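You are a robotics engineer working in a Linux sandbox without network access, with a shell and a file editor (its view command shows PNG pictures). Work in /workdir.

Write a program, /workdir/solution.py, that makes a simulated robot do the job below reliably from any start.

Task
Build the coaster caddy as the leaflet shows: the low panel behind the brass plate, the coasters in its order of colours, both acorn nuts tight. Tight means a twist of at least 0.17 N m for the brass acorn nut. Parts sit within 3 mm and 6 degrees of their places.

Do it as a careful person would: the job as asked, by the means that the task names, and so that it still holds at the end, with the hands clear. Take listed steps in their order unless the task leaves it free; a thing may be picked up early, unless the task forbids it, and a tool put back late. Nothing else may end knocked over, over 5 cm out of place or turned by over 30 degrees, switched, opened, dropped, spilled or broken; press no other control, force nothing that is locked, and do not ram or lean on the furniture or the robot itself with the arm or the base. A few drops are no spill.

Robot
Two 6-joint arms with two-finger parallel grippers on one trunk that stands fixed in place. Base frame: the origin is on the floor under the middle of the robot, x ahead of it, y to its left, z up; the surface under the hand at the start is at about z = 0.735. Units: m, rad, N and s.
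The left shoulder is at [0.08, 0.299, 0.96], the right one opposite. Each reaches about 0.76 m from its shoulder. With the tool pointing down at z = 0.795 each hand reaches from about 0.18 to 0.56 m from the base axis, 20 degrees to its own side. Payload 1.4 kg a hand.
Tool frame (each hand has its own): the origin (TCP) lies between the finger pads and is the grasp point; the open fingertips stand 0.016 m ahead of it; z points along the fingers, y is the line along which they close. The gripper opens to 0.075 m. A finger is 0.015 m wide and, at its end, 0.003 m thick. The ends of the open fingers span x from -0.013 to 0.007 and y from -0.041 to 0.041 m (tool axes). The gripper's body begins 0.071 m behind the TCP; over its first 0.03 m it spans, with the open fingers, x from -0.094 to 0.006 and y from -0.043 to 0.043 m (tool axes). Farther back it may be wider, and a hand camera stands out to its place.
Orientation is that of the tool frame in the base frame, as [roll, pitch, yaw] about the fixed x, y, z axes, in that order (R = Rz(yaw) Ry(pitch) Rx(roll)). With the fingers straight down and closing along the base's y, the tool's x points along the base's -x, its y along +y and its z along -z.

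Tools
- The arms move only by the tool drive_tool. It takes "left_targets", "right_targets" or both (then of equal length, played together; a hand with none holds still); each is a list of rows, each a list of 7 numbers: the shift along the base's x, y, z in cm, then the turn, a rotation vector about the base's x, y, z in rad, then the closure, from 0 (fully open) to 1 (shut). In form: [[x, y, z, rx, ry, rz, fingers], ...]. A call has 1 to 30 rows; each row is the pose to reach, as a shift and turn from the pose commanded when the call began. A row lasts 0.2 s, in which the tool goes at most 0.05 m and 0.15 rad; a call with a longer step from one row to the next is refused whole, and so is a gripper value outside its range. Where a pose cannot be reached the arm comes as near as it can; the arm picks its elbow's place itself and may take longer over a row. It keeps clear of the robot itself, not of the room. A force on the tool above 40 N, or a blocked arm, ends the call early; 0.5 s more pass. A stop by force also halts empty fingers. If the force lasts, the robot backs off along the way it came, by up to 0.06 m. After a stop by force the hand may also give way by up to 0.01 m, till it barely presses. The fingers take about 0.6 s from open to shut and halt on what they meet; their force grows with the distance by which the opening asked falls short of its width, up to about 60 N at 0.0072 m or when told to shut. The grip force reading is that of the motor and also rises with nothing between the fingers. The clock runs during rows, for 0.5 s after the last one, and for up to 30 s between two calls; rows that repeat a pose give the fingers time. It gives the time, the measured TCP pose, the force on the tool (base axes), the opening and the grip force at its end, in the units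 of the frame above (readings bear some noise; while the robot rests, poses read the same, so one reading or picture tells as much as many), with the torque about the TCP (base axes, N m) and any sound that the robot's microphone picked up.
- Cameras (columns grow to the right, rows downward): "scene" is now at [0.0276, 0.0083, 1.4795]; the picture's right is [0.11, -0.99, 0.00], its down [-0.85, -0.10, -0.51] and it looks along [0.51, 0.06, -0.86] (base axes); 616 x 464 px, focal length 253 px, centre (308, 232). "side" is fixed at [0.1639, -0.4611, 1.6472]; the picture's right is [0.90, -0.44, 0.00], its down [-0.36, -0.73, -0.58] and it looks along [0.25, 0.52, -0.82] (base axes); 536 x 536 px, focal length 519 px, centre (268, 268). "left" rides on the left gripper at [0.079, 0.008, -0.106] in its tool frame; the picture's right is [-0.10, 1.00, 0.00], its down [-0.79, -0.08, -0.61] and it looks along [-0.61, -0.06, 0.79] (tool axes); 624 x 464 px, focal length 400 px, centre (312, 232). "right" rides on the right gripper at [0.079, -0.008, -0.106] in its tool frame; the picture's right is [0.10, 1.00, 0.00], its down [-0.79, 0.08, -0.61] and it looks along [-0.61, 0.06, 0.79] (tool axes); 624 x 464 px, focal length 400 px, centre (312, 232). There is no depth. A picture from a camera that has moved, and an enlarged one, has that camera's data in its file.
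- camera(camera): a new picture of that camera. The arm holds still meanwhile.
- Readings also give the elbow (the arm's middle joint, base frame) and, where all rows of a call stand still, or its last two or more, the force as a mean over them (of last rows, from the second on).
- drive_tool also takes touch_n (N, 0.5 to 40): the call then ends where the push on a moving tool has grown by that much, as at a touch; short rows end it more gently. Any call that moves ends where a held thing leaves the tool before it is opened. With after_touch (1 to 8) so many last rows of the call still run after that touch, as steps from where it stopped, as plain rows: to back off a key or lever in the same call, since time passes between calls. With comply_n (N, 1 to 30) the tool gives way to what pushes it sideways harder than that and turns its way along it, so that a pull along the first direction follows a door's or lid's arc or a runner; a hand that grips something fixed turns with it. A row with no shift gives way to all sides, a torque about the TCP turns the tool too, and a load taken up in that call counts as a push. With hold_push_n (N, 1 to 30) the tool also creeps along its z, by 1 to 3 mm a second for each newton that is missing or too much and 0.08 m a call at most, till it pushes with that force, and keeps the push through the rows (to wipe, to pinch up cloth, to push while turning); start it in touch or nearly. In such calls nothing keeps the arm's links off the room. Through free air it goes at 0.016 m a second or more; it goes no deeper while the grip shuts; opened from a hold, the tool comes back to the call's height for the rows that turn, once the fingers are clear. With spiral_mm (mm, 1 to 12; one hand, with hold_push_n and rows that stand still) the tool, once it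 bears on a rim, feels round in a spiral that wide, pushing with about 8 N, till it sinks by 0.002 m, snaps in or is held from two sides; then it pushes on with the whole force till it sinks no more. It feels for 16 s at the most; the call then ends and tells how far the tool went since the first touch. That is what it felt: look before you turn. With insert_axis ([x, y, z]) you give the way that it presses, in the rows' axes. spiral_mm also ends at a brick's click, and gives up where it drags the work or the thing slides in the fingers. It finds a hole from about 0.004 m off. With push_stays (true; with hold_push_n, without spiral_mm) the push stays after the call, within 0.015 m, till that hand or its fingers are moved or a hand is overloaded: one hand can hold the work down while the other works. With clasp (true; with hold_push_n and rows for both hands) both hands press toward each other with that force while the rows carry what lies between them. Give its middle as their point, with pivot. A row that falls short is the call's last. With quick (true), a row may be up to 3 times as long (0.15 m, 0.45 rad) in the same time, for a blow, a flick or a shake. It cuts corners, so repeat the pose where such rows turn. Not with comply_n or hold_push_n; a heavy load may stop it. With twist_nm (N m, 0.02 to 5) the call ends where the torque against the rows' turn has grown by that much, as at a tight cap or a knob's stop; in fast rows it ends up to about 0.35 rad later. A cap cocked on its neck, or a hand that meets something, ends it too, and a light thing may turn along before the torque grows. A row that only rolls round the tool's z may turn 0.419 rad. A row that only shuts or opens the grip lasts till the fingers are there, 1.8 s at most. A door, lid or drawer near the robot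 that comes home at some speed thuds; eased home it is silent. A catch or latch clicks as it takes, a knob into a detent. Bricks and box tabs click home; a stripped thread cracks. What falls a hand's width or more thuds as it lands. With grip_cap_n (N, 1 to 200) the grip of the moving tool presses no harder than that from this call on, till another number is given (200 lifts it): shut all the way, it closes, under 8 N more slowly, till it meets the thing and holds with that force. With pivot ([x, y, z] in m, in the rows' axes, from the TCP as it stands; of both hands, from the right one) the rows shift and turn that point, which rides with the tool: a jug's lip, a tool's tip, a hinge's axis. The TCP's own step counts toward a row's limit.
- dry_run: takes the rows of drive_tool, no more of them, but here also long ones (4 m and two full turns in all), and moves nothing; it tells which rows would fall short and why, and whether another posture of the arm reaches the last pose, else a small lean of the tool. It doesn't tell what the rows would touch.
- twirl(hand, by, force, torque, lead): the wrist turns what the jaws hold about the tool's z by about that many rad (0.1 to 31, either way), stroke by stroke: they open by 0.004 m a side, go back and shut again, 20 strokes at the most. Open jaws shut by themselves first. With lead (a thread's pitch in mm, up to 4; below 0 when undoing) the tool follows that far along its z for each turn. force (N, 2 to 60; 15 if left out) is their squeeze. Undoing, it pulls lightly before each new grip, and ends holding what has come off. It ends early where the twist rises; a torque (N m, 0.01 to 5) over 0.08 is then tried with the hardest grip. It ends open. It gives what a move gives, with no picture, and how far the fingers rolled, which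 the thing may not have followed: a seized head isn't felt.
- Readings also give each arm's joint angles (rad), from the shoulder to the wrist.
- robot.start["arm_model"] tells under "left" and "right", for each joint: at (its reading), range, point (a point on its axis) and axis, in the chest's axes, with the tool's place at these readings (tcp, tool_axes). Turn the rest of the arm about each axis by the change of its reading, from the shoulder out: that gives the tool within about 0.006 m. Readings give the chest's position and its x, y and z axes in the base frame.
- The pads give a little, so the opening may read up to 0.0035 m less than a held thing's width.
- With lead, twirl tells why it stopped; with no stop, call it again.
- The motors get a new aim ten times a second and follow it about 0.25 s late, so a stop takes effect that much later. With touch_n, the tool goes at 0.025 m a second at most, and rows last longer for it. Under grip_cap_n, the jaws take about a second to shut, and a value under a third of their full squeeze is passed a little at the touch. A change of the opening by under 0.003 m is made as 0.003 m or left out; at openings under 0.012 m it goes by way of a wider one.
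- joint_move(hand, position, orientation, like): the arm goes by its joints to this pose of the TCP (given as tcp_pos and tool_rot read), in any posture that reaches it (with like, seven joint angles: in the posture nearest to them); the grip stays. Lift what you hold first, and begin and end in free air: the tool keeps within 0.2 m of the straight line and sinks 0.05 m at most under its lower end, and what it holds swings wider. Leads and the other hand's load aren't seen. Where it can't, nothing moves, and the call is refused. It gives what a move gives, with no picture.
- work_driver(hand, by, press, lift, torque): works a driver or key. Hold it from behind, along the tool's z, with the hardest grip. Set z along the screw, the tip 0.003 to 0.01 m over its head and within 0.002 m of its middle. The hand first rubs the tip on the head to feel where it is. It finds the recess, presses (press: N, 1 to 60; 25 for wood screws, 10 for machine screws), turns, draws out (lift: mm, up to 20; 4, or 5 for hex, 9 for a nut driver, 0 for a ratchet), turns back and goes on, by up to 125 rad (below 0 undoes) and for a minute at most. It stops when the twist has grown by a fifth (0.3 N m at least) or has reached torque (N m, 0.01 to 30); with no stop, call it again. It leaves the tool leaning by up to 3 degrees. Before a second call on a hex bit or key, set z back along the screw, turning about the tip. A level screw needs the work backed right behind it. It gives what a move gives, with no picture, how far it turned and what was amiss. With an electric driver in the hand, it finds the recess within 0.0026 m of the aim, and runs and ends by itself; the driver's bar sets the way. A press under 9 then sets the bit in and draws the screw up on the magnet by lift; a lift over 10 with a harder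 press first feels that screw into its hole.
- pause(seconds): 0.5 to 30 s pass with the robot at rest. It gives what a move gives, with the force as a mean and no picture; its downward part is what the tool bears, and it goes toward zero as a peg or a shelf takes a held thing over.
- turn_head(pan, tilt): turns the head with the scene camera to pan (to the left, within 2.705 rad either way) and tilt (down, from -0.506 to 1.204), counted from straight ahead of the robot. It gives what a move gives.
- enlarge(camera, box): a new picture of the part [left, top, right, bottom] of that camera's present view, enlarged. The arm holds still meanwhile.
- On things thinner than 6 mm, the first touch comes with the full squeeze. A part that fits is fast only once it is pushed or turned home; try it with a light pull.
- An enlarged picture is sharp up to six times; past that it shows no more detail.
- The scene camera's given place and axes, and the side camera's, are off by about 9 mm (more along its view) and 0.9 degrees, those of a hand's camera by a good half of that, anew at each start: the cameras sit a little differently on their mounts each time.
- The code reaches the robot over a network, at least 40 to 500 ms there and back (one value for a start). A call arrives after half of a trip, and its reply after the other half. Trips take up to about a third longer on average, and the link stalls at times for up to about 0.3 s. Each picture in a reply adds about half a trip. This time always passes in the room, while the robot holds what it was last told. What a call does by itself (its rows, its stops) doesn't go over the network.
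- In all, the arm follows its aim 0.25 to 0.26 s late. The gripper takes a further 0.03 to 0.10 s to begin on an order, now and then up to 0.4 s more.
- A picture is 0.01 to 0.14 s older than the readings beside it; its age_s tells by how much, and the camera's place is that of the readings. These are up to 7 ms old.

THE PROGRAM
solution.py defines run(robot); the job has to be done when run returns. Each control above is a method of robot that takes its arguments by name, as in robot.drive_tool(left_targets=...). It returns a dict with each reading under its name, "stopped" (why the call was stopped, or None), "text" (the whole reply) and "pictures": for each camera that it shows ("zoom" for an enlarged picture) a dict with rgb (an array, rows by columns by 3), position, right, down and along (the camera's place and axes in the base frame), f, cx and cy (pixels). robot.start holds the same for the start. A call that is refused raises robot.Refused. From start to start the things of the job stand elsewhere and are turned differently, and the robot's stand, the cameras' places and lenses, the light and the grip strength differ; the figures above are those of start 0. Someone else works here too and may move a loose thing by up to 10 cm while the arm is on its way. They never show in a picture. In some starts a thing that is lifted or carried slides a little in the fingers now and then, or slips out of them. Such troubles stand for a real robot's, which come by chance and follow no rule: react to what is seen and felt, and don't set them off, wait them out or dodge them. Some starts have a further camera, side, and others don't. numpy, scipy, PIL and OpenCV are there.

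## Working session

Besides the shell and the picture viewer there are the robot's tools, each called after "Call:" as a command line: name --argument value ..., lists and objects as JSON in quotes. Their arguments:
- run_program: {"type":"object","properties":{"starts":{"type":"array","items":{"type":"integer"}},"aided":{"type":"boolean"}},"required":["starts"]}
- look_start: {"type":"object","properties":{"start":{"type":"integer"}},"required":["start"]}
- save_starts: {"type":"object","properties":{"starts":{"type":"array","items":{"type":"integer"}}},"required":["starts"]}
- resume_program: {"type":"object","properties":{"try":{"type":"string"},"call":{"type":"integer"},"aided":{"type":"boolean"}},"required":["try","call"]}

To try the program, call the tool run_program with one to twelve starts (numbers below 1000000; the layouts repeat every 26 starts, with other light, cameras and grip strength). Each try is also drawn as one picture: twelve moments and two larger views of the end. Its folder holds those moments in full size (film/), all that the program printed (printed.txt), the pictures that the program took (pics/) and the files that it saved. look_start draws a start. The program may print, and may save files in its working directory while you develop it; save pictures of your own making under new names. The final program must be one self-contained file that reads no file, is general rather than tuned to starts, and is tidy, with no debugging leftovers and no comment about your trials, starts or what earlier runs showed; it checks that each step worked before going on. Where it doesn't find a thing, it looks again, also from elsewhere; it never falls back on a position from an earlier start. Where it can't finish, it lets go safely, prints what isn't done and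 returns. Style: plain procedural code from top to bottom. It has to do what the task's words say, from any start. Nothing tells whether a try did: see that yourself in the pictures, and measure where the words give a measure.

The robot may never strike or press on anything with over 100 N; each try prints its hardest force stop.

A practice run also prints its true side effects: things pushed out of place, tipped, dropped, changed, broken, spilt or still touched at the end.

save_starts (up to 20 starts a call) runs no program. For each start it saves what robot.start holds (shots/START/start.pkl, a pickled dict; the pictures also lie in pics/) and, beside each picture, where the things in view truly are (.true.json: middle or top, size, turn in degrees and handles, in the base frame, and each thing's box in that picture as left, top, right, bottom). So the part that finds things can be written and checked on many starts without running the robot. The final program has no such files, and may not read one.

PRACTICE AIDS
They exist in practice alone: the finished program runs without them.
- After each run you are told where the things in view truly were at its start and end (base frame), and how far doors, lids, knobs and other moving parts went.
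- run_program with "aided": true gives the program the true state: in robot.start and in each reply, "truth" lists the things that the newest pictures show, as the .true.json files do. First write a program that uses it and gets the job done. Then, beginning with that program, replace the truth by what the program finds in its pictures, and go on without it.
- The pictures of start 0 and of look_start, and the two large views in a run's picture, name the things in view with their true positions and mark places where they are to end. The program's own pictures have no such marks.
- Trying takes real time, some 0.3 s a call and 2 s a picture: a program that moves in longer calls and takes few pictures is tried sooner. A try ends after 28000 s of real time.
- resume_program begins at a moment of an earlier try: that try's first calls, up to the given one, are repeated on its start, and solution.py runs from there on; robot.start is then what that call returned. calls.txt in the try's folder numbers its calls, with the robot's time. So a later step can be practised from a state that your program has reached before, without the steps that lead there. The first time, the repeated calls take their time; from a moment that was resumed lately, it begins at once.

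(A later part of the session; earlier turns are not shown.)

```bash
cd /workdir; cat src/p6_planning.py; cat dev/hooks.py; cat dev/build.py
```

```text
# ---------------------------------------------------------------- how parts are held

def slab_grips(across, spots, pitches):
    """Ways to hold a part by its faces: (hand in the part's frame, cost) for spots (along, up, cost)."""
    return [(tool_pose((along * (across == "y"), along * (across == "x"), up), yaw + 90 * (across == "x"), pitch),
             cost + (pitch / 50) ** 2 * 0.3)
            for along, up, cost in spots for yaw in (0, 180) for pitch in pitches]


def nut_grip(yaw, pitch):
    """The hand in a nut's frame when the fingertips hold its knurled wall."""
    return tool_pose((0, 0, 8.5), yaw, pitch) @ pose((0, 0, -11.5))


def way_of(width, grips, mouth, entry, play, drops=(0,), turns=(0, 180), bite=4, twist=0, on_rod=False,
           squeeze=200, back=0):
    """How a kind of part is handled.

    width: between the fingers; mouth: how high over its seat it meets the opening that takes it;
    entry: from where it comes to that; play: how far it may lie off its seat; drops: how high over
    its seat it may be let go; turns: which ways round it may sit; bite: how deep it is surely in;
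    twist: by how much it is turned before it is let go; on_rod: whether it slides down over a rod;
    squeeze: the grip's force while it slides in; back: how far the hand holds back meanwhile, as
    friction bends the wrist ahead and would wedge the part.
    """
    return Record(width=width, grips=grips, mouth=mouth, entry=entry, play=play, drops=drops, turns=turns,
                  bite=bite, twist=twist, on_rod=on_rod, squeeze=squeeze, back=back)


def handling(name):
    if name.endswith("end"):
        spots = [(0, 105, 0), (-12, 96, 0.3), (12, 96, 0.3), (-24, 80, 1), (24, 80, 1)]
        return way_of(16, slab_grips("y", spots, range(0, 56, 5)), ROD_TOP - FLOOR, (0, 0, 32),
                      spread((0.6, 0.6, 2), (0.2, 0.2, 1)), turns=[0], on_rod=True, squeeze=10, back=2.5)
    if name.endswith("panel"):
        tall = name.startswith("tall")
        spots = [(y, 58 if tall else 33, (y / 40) ** 2) for y in range(-45, 46, 15)]
        return way_of(6, slab_grips("x", spots, range(-55, 56, 5)), SHOULDER, (-28, 0, 95) if tall else (-10, 0, 25),
                      spread((0.3, 0.7, 2), (0.5, 0.2, 0.2)), drops=range(0, 25, 6))
    if name.endswith("coaster"):
        spots = [(x, 81, (x / 35) ** 2) for x in range(-30, 31, 10)]
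        return way_of(6, slab_grips("y", spots, range(0, 56, 5)), RIB_TOP - FLOOR, (0, 0, 92),
                      spread((1, 0.4, 2), (2, 0.5, 0.4)))
    if name.endswith("nut"):
        grips = [(nut_grip(yaw, pitch), pitch / 100) for yaw in range(0, 360, 20) for pitch in (25, 35, 45)]
        return way_of(24.5, grips, ROD_TOP - NUT_SEAT - THREAD_LENGTH, (0, 0, 25), spread((0.3, 0.3, 1), 0.1),
                      turns=range(0, 360, 20), bite=3, twist=-30)
    spots = [(y, up, (y / 35) ** 2 + (up - 14) / 8) for y in range(-45, 46, 15) for up in (14, 18)]
    return way_of(26, slab_grips("x", spots, range(-55, 56, 5)), ROD_TOP - FLOOR - END_HEIGHT, (0, 0, 15),
                  spread((1, 1, 2), (0.7, 0.7, 0.5)), on_rod=True)


def opening_for(way):
    return way.width + 9


def hover_height(thing, grip):
    """How far over its grip the hand is clear of a thing."""
    return thing.shape.high[2] - grip[2, 3] + 30


def grip_room(arm, joints, of_hand, things):
    """The room around a hand that grips. The fingertips may come close to the mat."""
    spheres = arm_spheres(arm, joints, of_hand)
    if (spheres[:, 2] - spheres[:, 3]).min() < 1.5:
        return 0
    spheres[:, 2] = np.maximum(spheres[:, 2], 9)
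    return room_to_things(spheres, things, 8)


def plan_move(cell, thing, start, goals, way, failed, bound=np.inf):
    """The best way for one hand to take a thing from start to one of the goals, or None."""
    things, plans, best = obstacles(cell, thing), [], None
    of_hand = hand_spheres(opening_for(way))
    for arm, (grip, cost) in itertools.product(cell.arms, way.grips):
        taking = joints_for(arm, start @ grip)
        over = None if taking is None else joints_for(arm, raised(start @ grip, hover_height(thing, grip) + 10))
        cost += sum(plan.arm is arm and apart(plan.grip, grip) < 8 for plan in failed)
        for goal in goals if over is not None else ():
            mouth = raised(goal, way.mouth + 5)
            stops = (joints_for(arm, T @ grip) for T in (pose(way.entry) @ mouth, mouth, mouth @ upright(yaw=way.twist)))
            stops = list(itertools.takewhile(lambda joints: joints is not None, stops))
            if len(stops) == 3:
                reach = min(joint_room(j) for j in (taking, over, *stops))
                plans.append(Record(arm=arm, grip=grip, goal=goal, way=way, taking=taking,
                                    cost=cost + 0.08 / reach + 0.1 * np.abs(over - stops[0]).max()))
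    for plan in sorted(plans, key=lambda p: p.cost):
        if plan.cost > bound:
            break
        arm, base_cost = plan.arm, plan.cost
        room = min(grip_room(arm, plan.taking, of_hand, things),
                   room_to_things(arm_spheres(arm, plan.taking, BODY_SPHERES), [new_thing("", thing.shape, start)], 8))
        for drop in way.drops if room > 2 else ():
            giving = joints_for(arm, raised(plan.goal @ plan.grip, drop))
            least = 0 if giving is None else min(room, grip_room(arm, giving, of_hand, things))
            if least > 2 and base_cost + 8 / least - 1 + drop / 12 < bound:
                plan.cost, plan.room, plan.drop = base_cost + 8 / least - 1 + drop / 12, least, drop
                best, bound = plan, plan.cost
    return best


def clear_spots(cell, thing, spots):
    """Those of the poses on the mat at which a thing would stand clear of all else."""
    return [spot for spot in spots if room_around(cell, thing, apply(raised(spot, 15), thing.shape.middle)) > 12]


def plan_part(cell, thing, seat, failed):
    """The next move of a part: to its seat, or else to a free spot from which that can be reached."""
    way, start = handling(thing.name), place_of(thing)
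    goals = [seat @ upright(yaw=turn) for turn in way.turns]
    direct = plan_move(cell, thing, start, goals, way, failed)
    best, bound = direct, 12 if direct is None else direct.cost - 1 - 15 / way.width
    resting = way_of(way.width, way.grips, 0, (0, 0, 40), way.play)
    spots = [upright(-108, y, 0, yaw) for y in (20, -10, 50) for yaw in (0, 90, -90)]
    for spot in clear_spots(cell, thing, spots) if bound > 0 else ():
        second = plan_move(cell, thing, spot, goals, way, [], bound)
        first = second and plan_move(cell, thing, start, [spot], resting, failed, bound - second.cost)
        if first:
            best, bound = first, first.cost + second.cost
    return best


def assembly():
    """The parts in the leaflet's order, each with its seat on the base: for a nut, the start of its thread."""
    seats = {"right end": upright(0, -ROD_Y, FLOOR), "left end": upright(0, ROD_Y, FLOOR, 180),
             "tall panel": upright(GROOVE_X, 0, FLOOR), "low panel": upright(-GROOVE_X, 0, FLOOR)}
    for k, colour in enumerate(("black", "green", "burgundy")):
        for which, side in (("first", -1), ("second", 1)):
            seats[f"{which} {colour} coaster"] = upright(0, side * (k + 0.5) * SLOT_PITCH, FLOOR)
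    seats["handle"] = upright(0, 0, FLOOR + END_HEIGHT)
    for name, y in (("right nut", -ROD_Y), ("left nut", ROD_Y)):
        seats[name] = upright(0, y, NUT_SEAT + THREAD_LENGTH)
    return seats
# ---- development hooks
import pickle as _pk, os as _os, time as _time, sys as _sys, traceback as _tb
np.set_printoptions(precision=2, suppress=True, linewidth=200)
class _Proxy:
    def __init__(s, robot):
        s.r=robot; s.start=robot.start; s.Refused=robot.Refused; s.n=0; s.f=open('trace.txt','w'); s.t=0; s.log=[]; s.t0=_time.time(); s.real={}
    def __getattr__(s, name):
        fn=getattr(s.r,name)
        def call(**kw):
            s.n+=1;t=_time.time()
            try: r=fn(**kw)
            except Exception as e:
                note(s.n,name,'REFUSED',e); raise
            a=s.real.setdefault(name,[0,0]);a[0]+=1;a[1]+=_time.time()-t
            s.t=r.get('time',s.t)
            txt=[x for x in r['text'].split('\n') if not x.startswith(('left_','right_','chest','head','time')) and 'joints allow' not in x]
            opt={k:v for k,v in kw.items() if not k.endswith('targets')}
            rows=''.join(k[0]+str(len(v)) for k,v in kw.items() if k.endswith('targets'))
            h='left' if 'left_targets' in kw else 'right'
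            ex='' if 'time' not in r else f"F{r[h+'_wrist_force']} Mz{r[h+'_ft_torque'][2]} gap {1000*r[h+'_finger_gap']:.1f} {r[h+'_finger_force']}"
            if name not in('camera','enlarge'): s.f.write(f"  #{s.n} t{s.t} {name if name!='drive_tool' else ''}{rows} {opt or ''} {ex} {r['stopped'] or ''} {txt or ''}\n")
            s.log.append((s.n,name,kw,{k:v for k,v in r.items() if k not in('pictures','text')}))
            return r
        return call
_P=None
def note(*a):
    _P.f.write(f'[{_P.n}] '+' '.join(str(x) for x in a)+'\n'); _P.f.flush()
def say(*a):
    print(*a); note(*a)
def deg(d): return np.asarray(d)*np.repeat([1,180/np.pi],3)
def save_state(cell,tag):
    r=cell.robot; cell.robot=None
    _pk.dump(cell,open(f'state_{_P.n:04d}_{tag.replace(" ","_")}.pkl','wb')); cell.robot=r
def load_state(robot,fn):
    cell=_pk.load(open(fn,'rb')); cell.robot=robot; _P.n=int(_os.path.basename(fn).split('_')[1]); return cell
def _overlay(view,things,used=None,z=1):
    used=used or [t for t in things if len(t.shape.middle)]
    e=expected_edges(view,things,used)
    im=cv2.resize((255*(view.image/255.)**.7).astype(np.uint8),None,fx=z,fy=z,interpolation=cv2.INTER_CUBIC)
    if not len(e.point): return im
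    off,w=find_edges(view,e,np.full(len(e.point),3.))
    f=lambda p:tuple(int(x) for x in ((p+.5)*z-.5)*16)
    for i in np.flatnonzero(~e.line):
        col=(255,0,0) if w[i]==0 else ((0,255,0) if abs(off[i])<.8 else (255,255,0))
        cv2.line(im,f(e.pixel[i]-e.along[i]*.4),f(e.pixel[i]+e.along[i]*.4),col,1,cv2.LINE_AA,4)
    return im
def _begin(robot):
    global _P
    _P=_Proxy(robot); return _P
def _end():
    note('real',round(_time.time()-_P.t0),{k:(v[0],round(v[1])) for k,v in _P.real.items()},'cpu',round(_time.process_time()))
    _pk.dump(_P.log,open('log.pkl','wb')); _P.f.flush()
def _desc(p):
    if not p: return 'NONE'
    g=p.grip;z=g[:3,2];y=g[:3,1]
    yaw=np.degrees(np.arctan2(-y[0],y[1]));pit=np.degrees(np.arctan2(z@[np.cos(np.radians(yaw)),np.sin(np.radians(yaw)),0],-z[2]))
    return f"{p.arm.name[0]} at {g[:3,3].round()} yaw {yaw:.0f} pitch {pit:.0f} goal {p.goal[:3,3].round()} {np.degrees(np.arctan2(p.goal[1,0],p.goal[0,0])):.0f} cost {p.cost:.2f} room {p.room:.1f} drop {p.drop}"
_G=Record(seat=None,thing=None,cell=None)
def _rel(cell):
    if _G.thing is None or _G.seat is None: return ''
    return deg(between(seat_of(cell,_G.thing,_G.seat),place_of(_G.thing)))
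def _wrap(name,show=None,before=None):
    fn=globals()[name]
    def w(*a,**k):
        if before: before(*a,**k)
        r=fn(*a,**k)
        if show: show(r,*a,**k)
        return r
    globals()[name]=w
def _show_refine(f,cell,views,loose=(),*a):
    names=['board','base']+[a.load.name for a in cell.arms if a.load]+[t.name for t,_ in loose if t.shape]
    note('look',' '.join(f"{k}:{f.count[k]}/{f.share[k]:.2f}" for k in names if k in f.count),'rel',_rel(cell),'base',deg(between(np.eye(4),cell.things['base'].pose))[[0,1,5]],*[f"grip {deg(between(np.eye(4),a.grip.pose))}" for a in cell.arms if a.load])
    ims=[_overlay(v,everything(cell),z=1.5) for v in views]
    h=max(i.shape[0] for i in ims)
    cv2.imwrite(f'o_{_P.n:04d}.jpg',np.hstack([np.pad(i,((0,h-i.shape[0]),(0,0),(0,0))) for i in ims])[...,::-1])
def _set_seat(cell,thing,plan,seat): _G.thing,_G.seat=thing,seat
def _no_seat(*a,**k): _G.thing=None
def _nut_seat(cell,nut): _G.thing,_G.seat=nut,raised(assembly()[nut.name],-THREAD_LENGTH)
def _xy(t): return deg(between(np.eye(4),place_of(t)))
_wrap('refine',_show_refine)
_wrap('plan_part',lambda r,cell,thing,*a:note('PLAN',thing.name,_desc(r)))
_wrap('take',lambda r,cell,thing,plan:note('TAKE',thing.name,r),_no_seat)
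_wrap('insert',lambda r,cell,thing,*a:note('INSERT',thing.name,r,_rel(cell)),_set_seat)
_wrap('enter',lambda r,*a:note('ENTER',r))
_wrap('pass_step',lambda r,*a:note('STEP',r))
_wrap('slide_in',lambda r,*a:r or note('SLIDE_IN failed'))
_wrap('put_aside',lambda r,*a:note('PUT_ASIDE',r))
_wrap('snap',lambda r,cell,views,frame,*a:r and note('SNAP',frame.name,deg(between(np.eye(4),frame.pose))))
_wrap('look_for',lambda r,cell,thing,*a:note('LOOK_FOR',thing.name,r,_xy(thing),getattr(thing.parent,'name',None)))
_wrap('plan_strokes',lambda r,*a:note('STROKES',r and (r.arm.name,r.pitch,r.middle,r.stroke)))
_wrap('watch',lambda r,*a:len(r)==2 or note('NO WATCHER'))
_wrap('wrench',lambda r,*a:note('WRENCH',r))
_wrap('prepare',lambda r,cell:save_state(cell,'ready'))
_wrap('fit_part',lambda r,cell,thing,seat:(note('FITTED',thing.name,round(off_seat(cell,thing,seat),2)),save_state(cell,thing.name)))
_wrap('tighten',lambda r,cell,nut:(note('TIGHT',nut.name),save_state(cell,'tight '+nut.name)),_nut_seat)
_wrap('misplaced',lambda r,cell:note('MISPLACED',r),_no_seat)
_wrap('travel',lambda r,cell,arm,T:r or note('travel failed',arm.name,T[:3,3]))
_wrap('straight',lambda r,cell,arm,T,*a,**k:note('   ->',r if not r else '', 'rel' if arm.load and _G.thing else 'err',_rel(cell) if arm.load and _G.thing else deg(between(T,arm.hand.pose))))
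_run=run
def run(robot):
    robot=_begin(robot)
    _pk.dump(robot.start,open('start.pkl','wb'))
    try: _run(robot)
    except Exception: say(_tb.format_exc())
    _end()
import sys,glob
parts=sorted(glob.glob('/workdir/src/p[0-9]*.py'))
text=''.join(open(p).read() for p in parts)
open('/workdir/dev/sol.py','w').write(text)
if len(sys.argv)>1:
    if sys.argv[1]=='final': open('/workdir/solution.py','w').write(text)
    else: open('/workdir/solution.py','w').write(text+'\n\n'+open('/workdir/dev/hooks.py').read()+'\n'+open(sys.argv[1]).read())
print(len(text.split('\n')),'lines')
```

```bash
cd /workdir; cat src/p8_job.py; cat src/p4_moves.py
```

```text
# ---------------------------------------------------------------- tightening the nuts

SNUG_TWIST, TIGHT_TWIST = 0.15, 0.32  # N m as read; the second leaves room for the joints' friction over 0.17
LONGEST_STROKE, WRENCH_STROKE = 135, 70
ON_THREAD = spread((0.2, 0.2, 0.5), 0.1)


def plan_strokes(cell, nut):
    """The hand, its pitch and the range of yaw that turn a nut on its rod farthest at a time."""
    axis, things = pose(place_of(nut)[:3, 3]), obstacles(cell, nut, cell.things["handle"])
    of_hand, plans = hand_spheres(opening_for(handling(nut.name))), []
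    for arm, pitch in itertools.product(cell.arms, range(20, 46, 5)):
        def is_free(yaw):
            low, high = [joints_for(arm, raised(axis, h) @ nut_grip(yaw, pitch)) for h in (-THREAD_LENGTH, 15)]
            return (low is not None and high is not None and min(joint_room(low), joint_room(high)) > 0.07
                    and room_to_things(arm_spheres(arm, low, of_hand), things, 10) > 9)

        runs = [list(run) for free, run in itertools.groupby(range(-135, 136, 5), is_free) if free]
        plans += [Record(arm=arm, pitch=pitch, middle=np.mean(run), stroke=min(np.ptp(run), LONGEST_STROKE),
                         worth=min(np.ptp(run), LONGEST_STROKE + 20) - pitch) for run in runs]
    return max([plan for plan in plans if plan.stroke >= 45], key=lambda plan: plan.worth, default=None)


def rod_axis(cell, nut, height):
    """An upright frame on a nut's rod, so high over the handle."""
    return pose(apply(place_of(cell.things["base"]), np.array([0, assembly()[nut.name][1, 3], NUT_SEAT + height])))


def wrench(cell, arm, axis, grip, stroke):
    """Turns a seated nut on in small steps. Tells whether the twist has twice been read as tight."""
    tight = 0
    for angle in np.arange(3, stroke, 3):
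        joints = joints_for(arm, axis @ upright(yaw=-angle) @ grip)
        if joints is None or not drive(cell, arm, [as_read(arm, joints)] * 3, touching=True):
            return False
        tight += arm.twist > TIGHT_TWIST
        if tight == 2:
            return True
    return False


def reach_nut(cell, nut):
    """Brings open fingers around a nut at the start of its thread. Returns the plan for its strokes."""
    for _ in range(3):
        put(nut, rod_axis(cell, nut, THREAD_LENGTH), cell.things["base"])
        plan = plan_strokes(cell, nut)
        if plan and approach(cell, plan.arm, nut, nut_grip(plan.middle, plan.pitch), handling(nut.name)):
            return plan
        find(cell, cell.things["base"])
    raise Unfinished(f"no hand got around the {nut.name} on its rod")


def tighten(cell, nut):
    """Screws a nut down stroke by stroke, watching it sink, and pulls it tight."""
    way, plan = handling(nut.name), reach_nut(cell, nut)
    arm, height, snug, tight = plan.arm, THREAD_LENGTH, False, False
    for _ in range(int(2 * 360 * THREAD_LENGTH / THREAD_PITCH / plan.stroke)):
        stroke, axis = min(plan.stroke, WRENCH_STROKE) if snug else plan.stroke, rod_axis(cell, nut, height)
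        yaw = heading(arm.hand.pose)
        swing(cell, arm, axis, nut_grip(yaw, plan.pitch), plan.middle + stroke / 2 - yaw)
        set_opening(cell, arm, 0, grip_cap_n=200)
        yaw, grip, stopped = heading(arm.hand.pose), inverse(axis) @ arm.hand.pose, False
        if holds(arm, way) and snug:
            tight = wrench(cell, arm, axis, grip, stroke)
        elif holds(arm, way):
            stopped = not swing(cell, arm, axis, grip, -stroke, 1, touching=True, twist_nm=SNUG_TWIST)
        height -= (yaw - heading(arm.hand.pose)) / 360 * THREAD_PITCH
        set_opening(cell, arm, opening_for(way))
        put(nut, rod_axis(cell, nut, max(height, 0)), cell.things["base"])
        refine(cell, [hand_view(cell, arm)], [(nut, ON_THREAD)])
        height = np.clip(nut.pose[2, 3] - NUT_SEAT, 0, THREAD_LENGTH + 1)
        snug = stopped and height < 1.5
        if tight:
            break
    rise(cell, arm, 50)
    if not tight or height > 1.5:
        raise Unfinished(f"the {nut.name} did not get tight")


# ---------------------------------------------------------------- the job

def misplaced(cell):
    """Looks over all but the tall panel, which is hidden by now. Returns the parts not seen in their places."""
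    seats = {name: raised(seat, -THREAD_LENGTH * name.endswith("nut")) for name, seat in assembly().items()}
    doubtful = [cell.things[name] for name in seats if name != "tall panel"]
    for view in outlooks(cell, place_of(cell.things["base"])[:3, 3]):
        found = refine(cell, [view], [(thing, IN_PLACE) for thing in doubtful])
        doubtful = [thing for thing in doubtful
                    if not (is_seen(found, [thing]) and off_seat(cell, thing, seats[thing.name]) < 3)]
        if not doubtful:
            break
    return [thing.name for thing in doubtful]


def withdraw(cell):
    """Puts down what a hand still holds, if need be on what lies under it, and takes both hands away."""
    for arm in cell.arms:
        try:
            if arm.load and not put_aside(cell, arm):
                straight(cell, arm, raised(arm.hand.pose, -extent(arm.load)[:, 2].min()), touch_n=6)
                let_go(cell, arm, handling(arm.load.name), None)
        except (Slipped, cell.robot.Refused):
            arm.load = None
    for arm in cell.arms:
        park(cell, arm)


def prepare(cell):
    """Finds the board and the parts, and learns the arms' errors."""
    for arm in cell.arms:
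        park(cell, arm)
    find_board(cell)
    name_coasters(cell)
    for arm in cell.arms:
        calibrate(cell, arm)
        park(cell, arm)
    find_nuts(cell)


def run(robot):
    cell, seats = new_cell(robot), assembly()
    undone = list(seats)
    try:
        prepare(cell)
        for name, seat in seats.items():
            fit_part(cell, cell.things[name], seat)
            if name.endswith("nut"):
                tighten(cell, cell.things[name])
            undone.remove(name)
        undone = misplaced(cell)
    except (Unfinished, robot.Refused) as trouble:
        print(f"Stopped: {trouble}.")
    withdraw(cell)
    print("Not done: " + ", ".join(undone) if undone else "The caddy is built and both nuts are tight.")


# ---------------------------------------------------------------- clearance and routes

BODY_SPHERES = np.array(
    [(x, y, -87, 19) for x in (-80, -56, -32, -8) for y in (-33, -11, 11, 33)]
    + [(-44, 0, z, 36) for z in (-125, -155, -185)]
    + [(83, 0, -116, 21), (55, 0, -125, 12), (35, 0, -128, 12), (12, 0, -132, 14)], float)
TRAVEL_ROOM, ARM_ROOM = 12.0, 70.0


def surroundings():
    """Space to keep out of: the leaflet behind the mat, the neighbours beside it, the table."""
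    return new_thing("surroundings", shape([], plain=[
        box((185, 500), (-900, 900), (-50, 330), UNKNOWN), box((-200, 185), (400, 900), (-50, 80), UNKNOWN),
        box((-260, 185), (-900, 900), (-80, -9), UNKNOWN)]))


def robot_shape():
    """The plate on which the arms stand, their feet and the post of the head."""
    feet = [box((0, 120), (y - 60, y + 60), (840, 895), ROBOT) for y in (-300, 300)]
    return shape([], plain=[box((-100, 165), (-450, 450), (700, 840), ROBOT),
                            box((-60, 50), (-50, 50), (840, 1500), ROBOT), *feet])


def hand_spheres(gap, load=None):
    """Spheres (x, y, z, radius) in the tool frame that cover the hand and what it holds."""
    levels = np.linspace(15, -71, 12)
    near, far, outer = [np.interp(-levels, -FINGER_SECTIONS[:, 0], FINGER_SECTIONS[:, k]) for k in (1, 2, 3)]
    finger = np.array([(x, gap / 2 + y, z, 1) for z, a, b, thick in zip(levels, near, far, outer)
                       for x in np.linspace(a, b, 2 + int((a - b) / 10))
                       for y in (1, np.interp(x, (b - 1, max(b, -13)), (2 if z > -40 else thick / 2, thick - 1)))])
    parts = [BODY_SPHERES, finger, finger * (1, -1, 1, 1)]
    if load is not None:
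        points = apply(load.parent.pose @ load.pose, load.shape.middle[load.shape.paint[:, 0] < 0])
        parts.append(np.c_[points, np.zeros(len(points))])
    return np.concatenate(parts)


def arm_spheres(arm, joints, of_hand):
    """Spheres that cover the links and the hand, in the board's frame."""
    points, _, T = true_chain(arm, joints)
    links = np.concatenate([np.linspace(points[k], points[k + 1], n)[1:] for k, n in ((1, 5), (2, 6), (3, 2))])
    return np.r_[np.c_[links, np.full(len(links), 42)], np.c_[apply(T, of_hand[:, :3]), of_hand[:, 3]]]


def room_to_things(spheres, things, enough=30.0):
    """The least distance from the spheres to the things, up to enough."""
    room = enough
    for thing in things:
        local, radius = apply(inverse(place_of(thing)), spheres[:, :3]), spheres[:, 3]
        near = np.maximum(thing.shape.low - local, local - thing.shape.high).max(1) - radius < room
        local, radius = local[near], radius[near]
        for s in thing.shape.solids if len(local) else ():
            outside = np.linalg.norm(np.maximum(np.maximum(s.low - local, local - s.high), 0), axis=1)
            near = outside - radius < room
            if near.any():
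                distance = np.maximum(depth_in([s], local[near]), np.where(outside > 0, outside, -1e3)[near])
                room = min(room, (distance - radius[near]).min())
    return room


def coarse_spheres(spheres):
    return np.r_[spheres[spheres[:, 3] > 5], spheres[spheres[:, 3] <= 5][::12]]


def room_between(spheres, others):
    a, b = coarse_spheres(spheres), coarse_spheres(others)
    return (np.linalg.norm(a[:, None, :3] - b[:, :3], axis=2) - a[:, 3:] - b[:, 3]).min()


def other_arm(cell, arm):
    return cell.arms[arm is cell.arms[0]]


def present_spheres(arm):
    return arm_spheres(arm, arm.joints, hand_spheres(arm.gap, arm.load))


def obstacles(cell, *but):
    return [t for t in [*cell.things.values(), cell.surroundings, cell.body]
            if not any(t is x for x in (*but, *[arm.load for arm in cell.arms]))]


def joint_line(a, b, step):
    return np.linspace(a, b, 2 + int(np.abs(b - a).max() / step))[1:]


def find_route(cell, arm, goal):
    """Joint poses that lead to the goal clear of everything, or None."""
    of_hand, things = hand_spheres(max(arm.gap, arm.opening), arm.load), obstacles(cell)
    other = present_spheres(other_arm(cell, arm))

    def rooms(path):
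        spheres = np.concatenate([arm_spheres(arm, joints, of_hand) for joints in path])
        return np.array([room_to_things(spheres, things, 50), room_between(spheres, other)])

    unsure = 2 * np.sqrt(np.trace(hand_covariance(arm)[:3, :3]))
    wanted = np.array([min(TRAVEL_ROOM + unsure, 50), ARM_ROOM])
    at_goal = rooms([goal])
    if at_goal[1] < ARM_ROOM:
        return None
    wanted = np.minimum(wanted, np.minimum(rooms([arm.joints]), at_goal) - 2)
    random, drawn_in = np.random.default_rng(0), np.array([0, -0.3, 0, 0, 0, 0])
    detours = [[np.clip(arm.joints + (goal - arm.joints) * share + size * (drawn_in + random.normal(0, 0.3, 6)),
                        JOINT_LOW + 0.05, JOINT_HIGH - 0.05) for share in shares]
               for size in np.linspace(0.2, 2, 60) for shares in ([0.5], [0.1, 0.9])]
    routes = [[arm.joints, *via, goal] for via in [[], *detours] if all(joint_room(j) > 0 for j in via)]
    routes.sort(key=lambda r: np.linalg.norm(np.diff(r, axis=0) * (2, 2, 2, 1, 1, 0.5), axis=1).sum())
    for route in routes:
        if all((rooms(joint_line(a, b, step)) >= wanted).all()
               for step in (0.3, 0.025) for a, b in zip(route, route[1:])):
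            return route
    return None


def eased(count):
    """Shares of a way for so many rows, starting and ending gently."""
    return (1 - np.cos(np.pi * np.arange(1, count + 1) / count)) / 2


def route_poses(arm, route):
    targets = []
    for a, b in zip(route, route[1:]):
        poses = [as_read(arm, joints) for joints in np.linspace(a, b, 9)]
        steps = np.array([between(A, B) for A, B in zip(poses, poses[1:])])
        count = 8 * max(np.linalg.norm(steps[:, :3], axis=1).max() / 25, np.linalg.norm(steps[:, 3:], axis=1).max() / 0.08)
        targets += [as_read(arm, a + (b - a) * share) for share in eased(2 + int(count))]
    return targets


def travel(cell, arm, T):
    """Takes the hand to T through free air, moving the other arm aside if need be."""
    goal = joints_for(arm, T)
    route = None if goal is None else find_route(cell, arm, goal)
    if route is None and goal is not None and other_arm(cell, arm).load is None:
        park(cell, other_arm(cell, arm))
        route = find_route(cell, arm, goal)
    return route is not None and drive(cell, arm, route_poses(arm, route) + [as_read(arm, goal)])


def park(cell, arm):
    goal = solve_joints(arm.side, tool_pose((170, 130 * arm.side, 50), 0, 10))
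    if np.abs(goal - arm.joints).max() < 0.05:
        return True
    route = find_route(cell, arm, goal)
    return route is not None and drive(cell, arm, route_poses(arm, route))


def straight(cell, arm, T, speed=8.0, rest=1, **options):
    """Moves the hand in a straight line to T, by about speed mm a row."""
    start = arm.hand.pose
    step = between(start, T)
    count = 1 + int(max(np.linalg.norm(step[:3]) / speed, np.linalg.norm(step[3:]) / 0.07))
    path = [joints_for(arm, start @ motion(step * share)) for share in eased(count)]
    if path[-1] is None:
        return False
    targets = [as_read(arm, joints) for joints in path if joints is not None]
    return drive(cell, arm, targets + targets[-1:] * rest, **options)


# ---------------------------------------------------------------- looking

def hand_things(arm):
    return [arm.hand, *arm.fingers]


def everything(cell):
    return [*cell.things.values(), *[t for arm in cell.arms for t in hand_things(arm) + arm.links]]


def hand_view(cell, arm):
    return new_view(cell.robot.camera(camera=arm.name)["pictures"][arm.name], arm.eye)


def looking_at(arm, point, yaw, pitch, distance):
    """The hand's pose that shows a point just beyond the fingertips in its camera."""
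    T = tool_pose((0, 0, 0), yaw, pitch)
    sight = apply(T @ arm.eye.pose, distance * unit(np.array([0, -0.23, 1])))
    return pose(np.array(point) - sight, T[:3, :3])


def scene_view(cell, points):
    """An enlarged picture from the head of the part of the room in which the points lie."""
    pixels = project(cell.overview, np.array(points, float))
    half = cell.overview.size * np.clip(((np.ptp(pixels, axis=0) + 12) / cell.overview.size).max(), 1 / 6, 1) / 2
    middle = np.clip((pixels.min(0) + pixels.max(0)) / 2, half, cell.overview.size - half)
    low, high = middle - half, middle + half
    reply = cell.robot.enlarge(camera="scene", box=[int(x) for x in (*low, *high)])
    return new_view(reply["pictures"]["zoom"], cell.overview.eye)


def corners_of(low, high):
    return np.array(list(itertools.product(*zip(low, high))), float)


def find_board(cell):
    """Finds the board with the head's camera, which places the robot in the board's frame."""
    things, board = list(cell.things.values()), cell.things["board"]
    for attempt, (pan, tilt) in enumerate([(0, 1.0), (0.25, 0.95), (-0.25, 0.95), (0, 0.85)]):
        cell.robot.turn_head(pan=pan, tilt=tilt)
        picture = cell.robot.camera(camera="scene")["pictures"]["scene"]
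        eye = new_thing("head", None, camera_pose(picture), cell.body)
        cell.overview, cell.body.pose = new_view(picture, eye), upright(-470, 0, -744)
        rough_fit(cell.overview, things, [], cell.body, spread((50, 100, 10), (0.5, 0.5, 3)), attempt)
        camera, stand = place_of(eye), cell.body.pose
        cell.body.pose = upright(stand[0, 3], stand[1, 3], -744, np.degrees(np.arctan2(stand[1, 0], stand[0, 0])))
        put(eye, camera, cell.body)
        view = scene_view(cell, corners_of((-200, -400, 0), (200, 400, 100)))
        if fit([view], things, things, [(eye, spread(15, 1.5))], rounds=9).share[board.name] > 0.5:
            stand = place_of(eye) @ inverse(camera_pose(picture))
            camera, yaw = place_of(eye), np.degrees(np.arctan2(stand[1, 0], stand[0, 0]))
            middle = apply(inverse(stand), np.zeros(3))
            cell.body.pose = inverse(upright(middle[0], middle[1], 744, -yaw))
            put(eye, camera, cell.body)
            for arm in cell.arms:
                arm.stand = cell.body.pose @ arm.shoulder
                follow(arm, arm.joints)
            return
    raise Unfinished("the board with the kit was not found")


def find_mount(arm, view):
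    """Finds where the camera sits on the hand from the fingers in its picture."""
    steps = grid_steps(span(18, 2), span(14, 1), span(20, 2))
    nominal, own = arm.eye.pose, hand_things(arm)
    arm.eye.pose = nominal @ motion(steps[sweep(view, own, arm.fingers, arm.eye, steps, 2).argmax()])
    if fit([view], own, arm.fingers, [(arm.eye, spread(4, 0.3))]).overall > 0.6:
        return True
    arm.eye.pose = nominal
    return False


def locate_hand(cell, arm, view):
    """Finds the hand on the board while its place is still unsure, and learns from it."""
    things, covariance = list(cell.things.values()), hand_covariance(arm)
    for seed in range(3):
        arm.hand.pose = true_chain(arm, arm.joints)[2]
        if seed or np.trace(covariance[:3, :3]) > 9:
            rough_fit(view, things, hand_things(arm), arm.hand, covariance + spread(2, 0.3), seed)
        found = fit([view], everything(cell), things, [(arm.hand, spread(8, 2))], rounds=8)
        if found.overall > 0.55:
            measured = np.linalg.inv(found.covariance[arm.hand.name] + spread(0.1, 0.02))
            doubt = np.linalg.inv(measured + np.linalg.inv(covariance))
            expected = true_chain(arm, arm.joints)[2]
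            arm.hand.pose = expected @ motion(doubt @ measured @ between(expected, arm.hand.pose))
            learn_errors(arm, doubt)
            return True
    arm.hand.pose = true_chain(arm, arm.joints)[2]
    return False


def calibrate(cell, arm):
    """Looks at the board from several postures to learn how the arm differs from its readings."""
    mounted, located = False, 0
    for y, yaw, pitch, distance in [(140, 0, 20, 400), (150, -45, 25, 350), (60, -90, 20, 330), (200, 35, 15, 330),
                                    (200, 0, 0, 300), (40, -20, 45, 300), (100, -60, 5, 320), (150, 0, 35, 300)]:
        if located < 6 and travel(cell, arm, looking_at(arm, (0, y * arm.side, 20), yaw * arm.side, pitch, distance)):
            view = hand_view(cell, arm)
            mounted = mounted or find_mount(arm, view)
            located += mounted and locate_hand(cell, arm, view)
    if located < 3:
        raise Unfinished(f"the {arm.name} hand's camera did not find the board")


def new_cell(robot):
    """All that is known of the robot and the things around it."""
    cell = Record(robot=robot, things=kit(), surroundings=surroundings(), overview=None,
                  body=new_thing("robot", robot_shape(), upright(-470, 0, -744)),
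                  arms=[new_arm(robot.start, "left", 1), new_arm(robot.start, "right", -1)])
    for arm in cell.arms:
        arm.stand = cell.body.pose @ arm.shoulder
    take_readings(cell, robot.start)
    return cell
```

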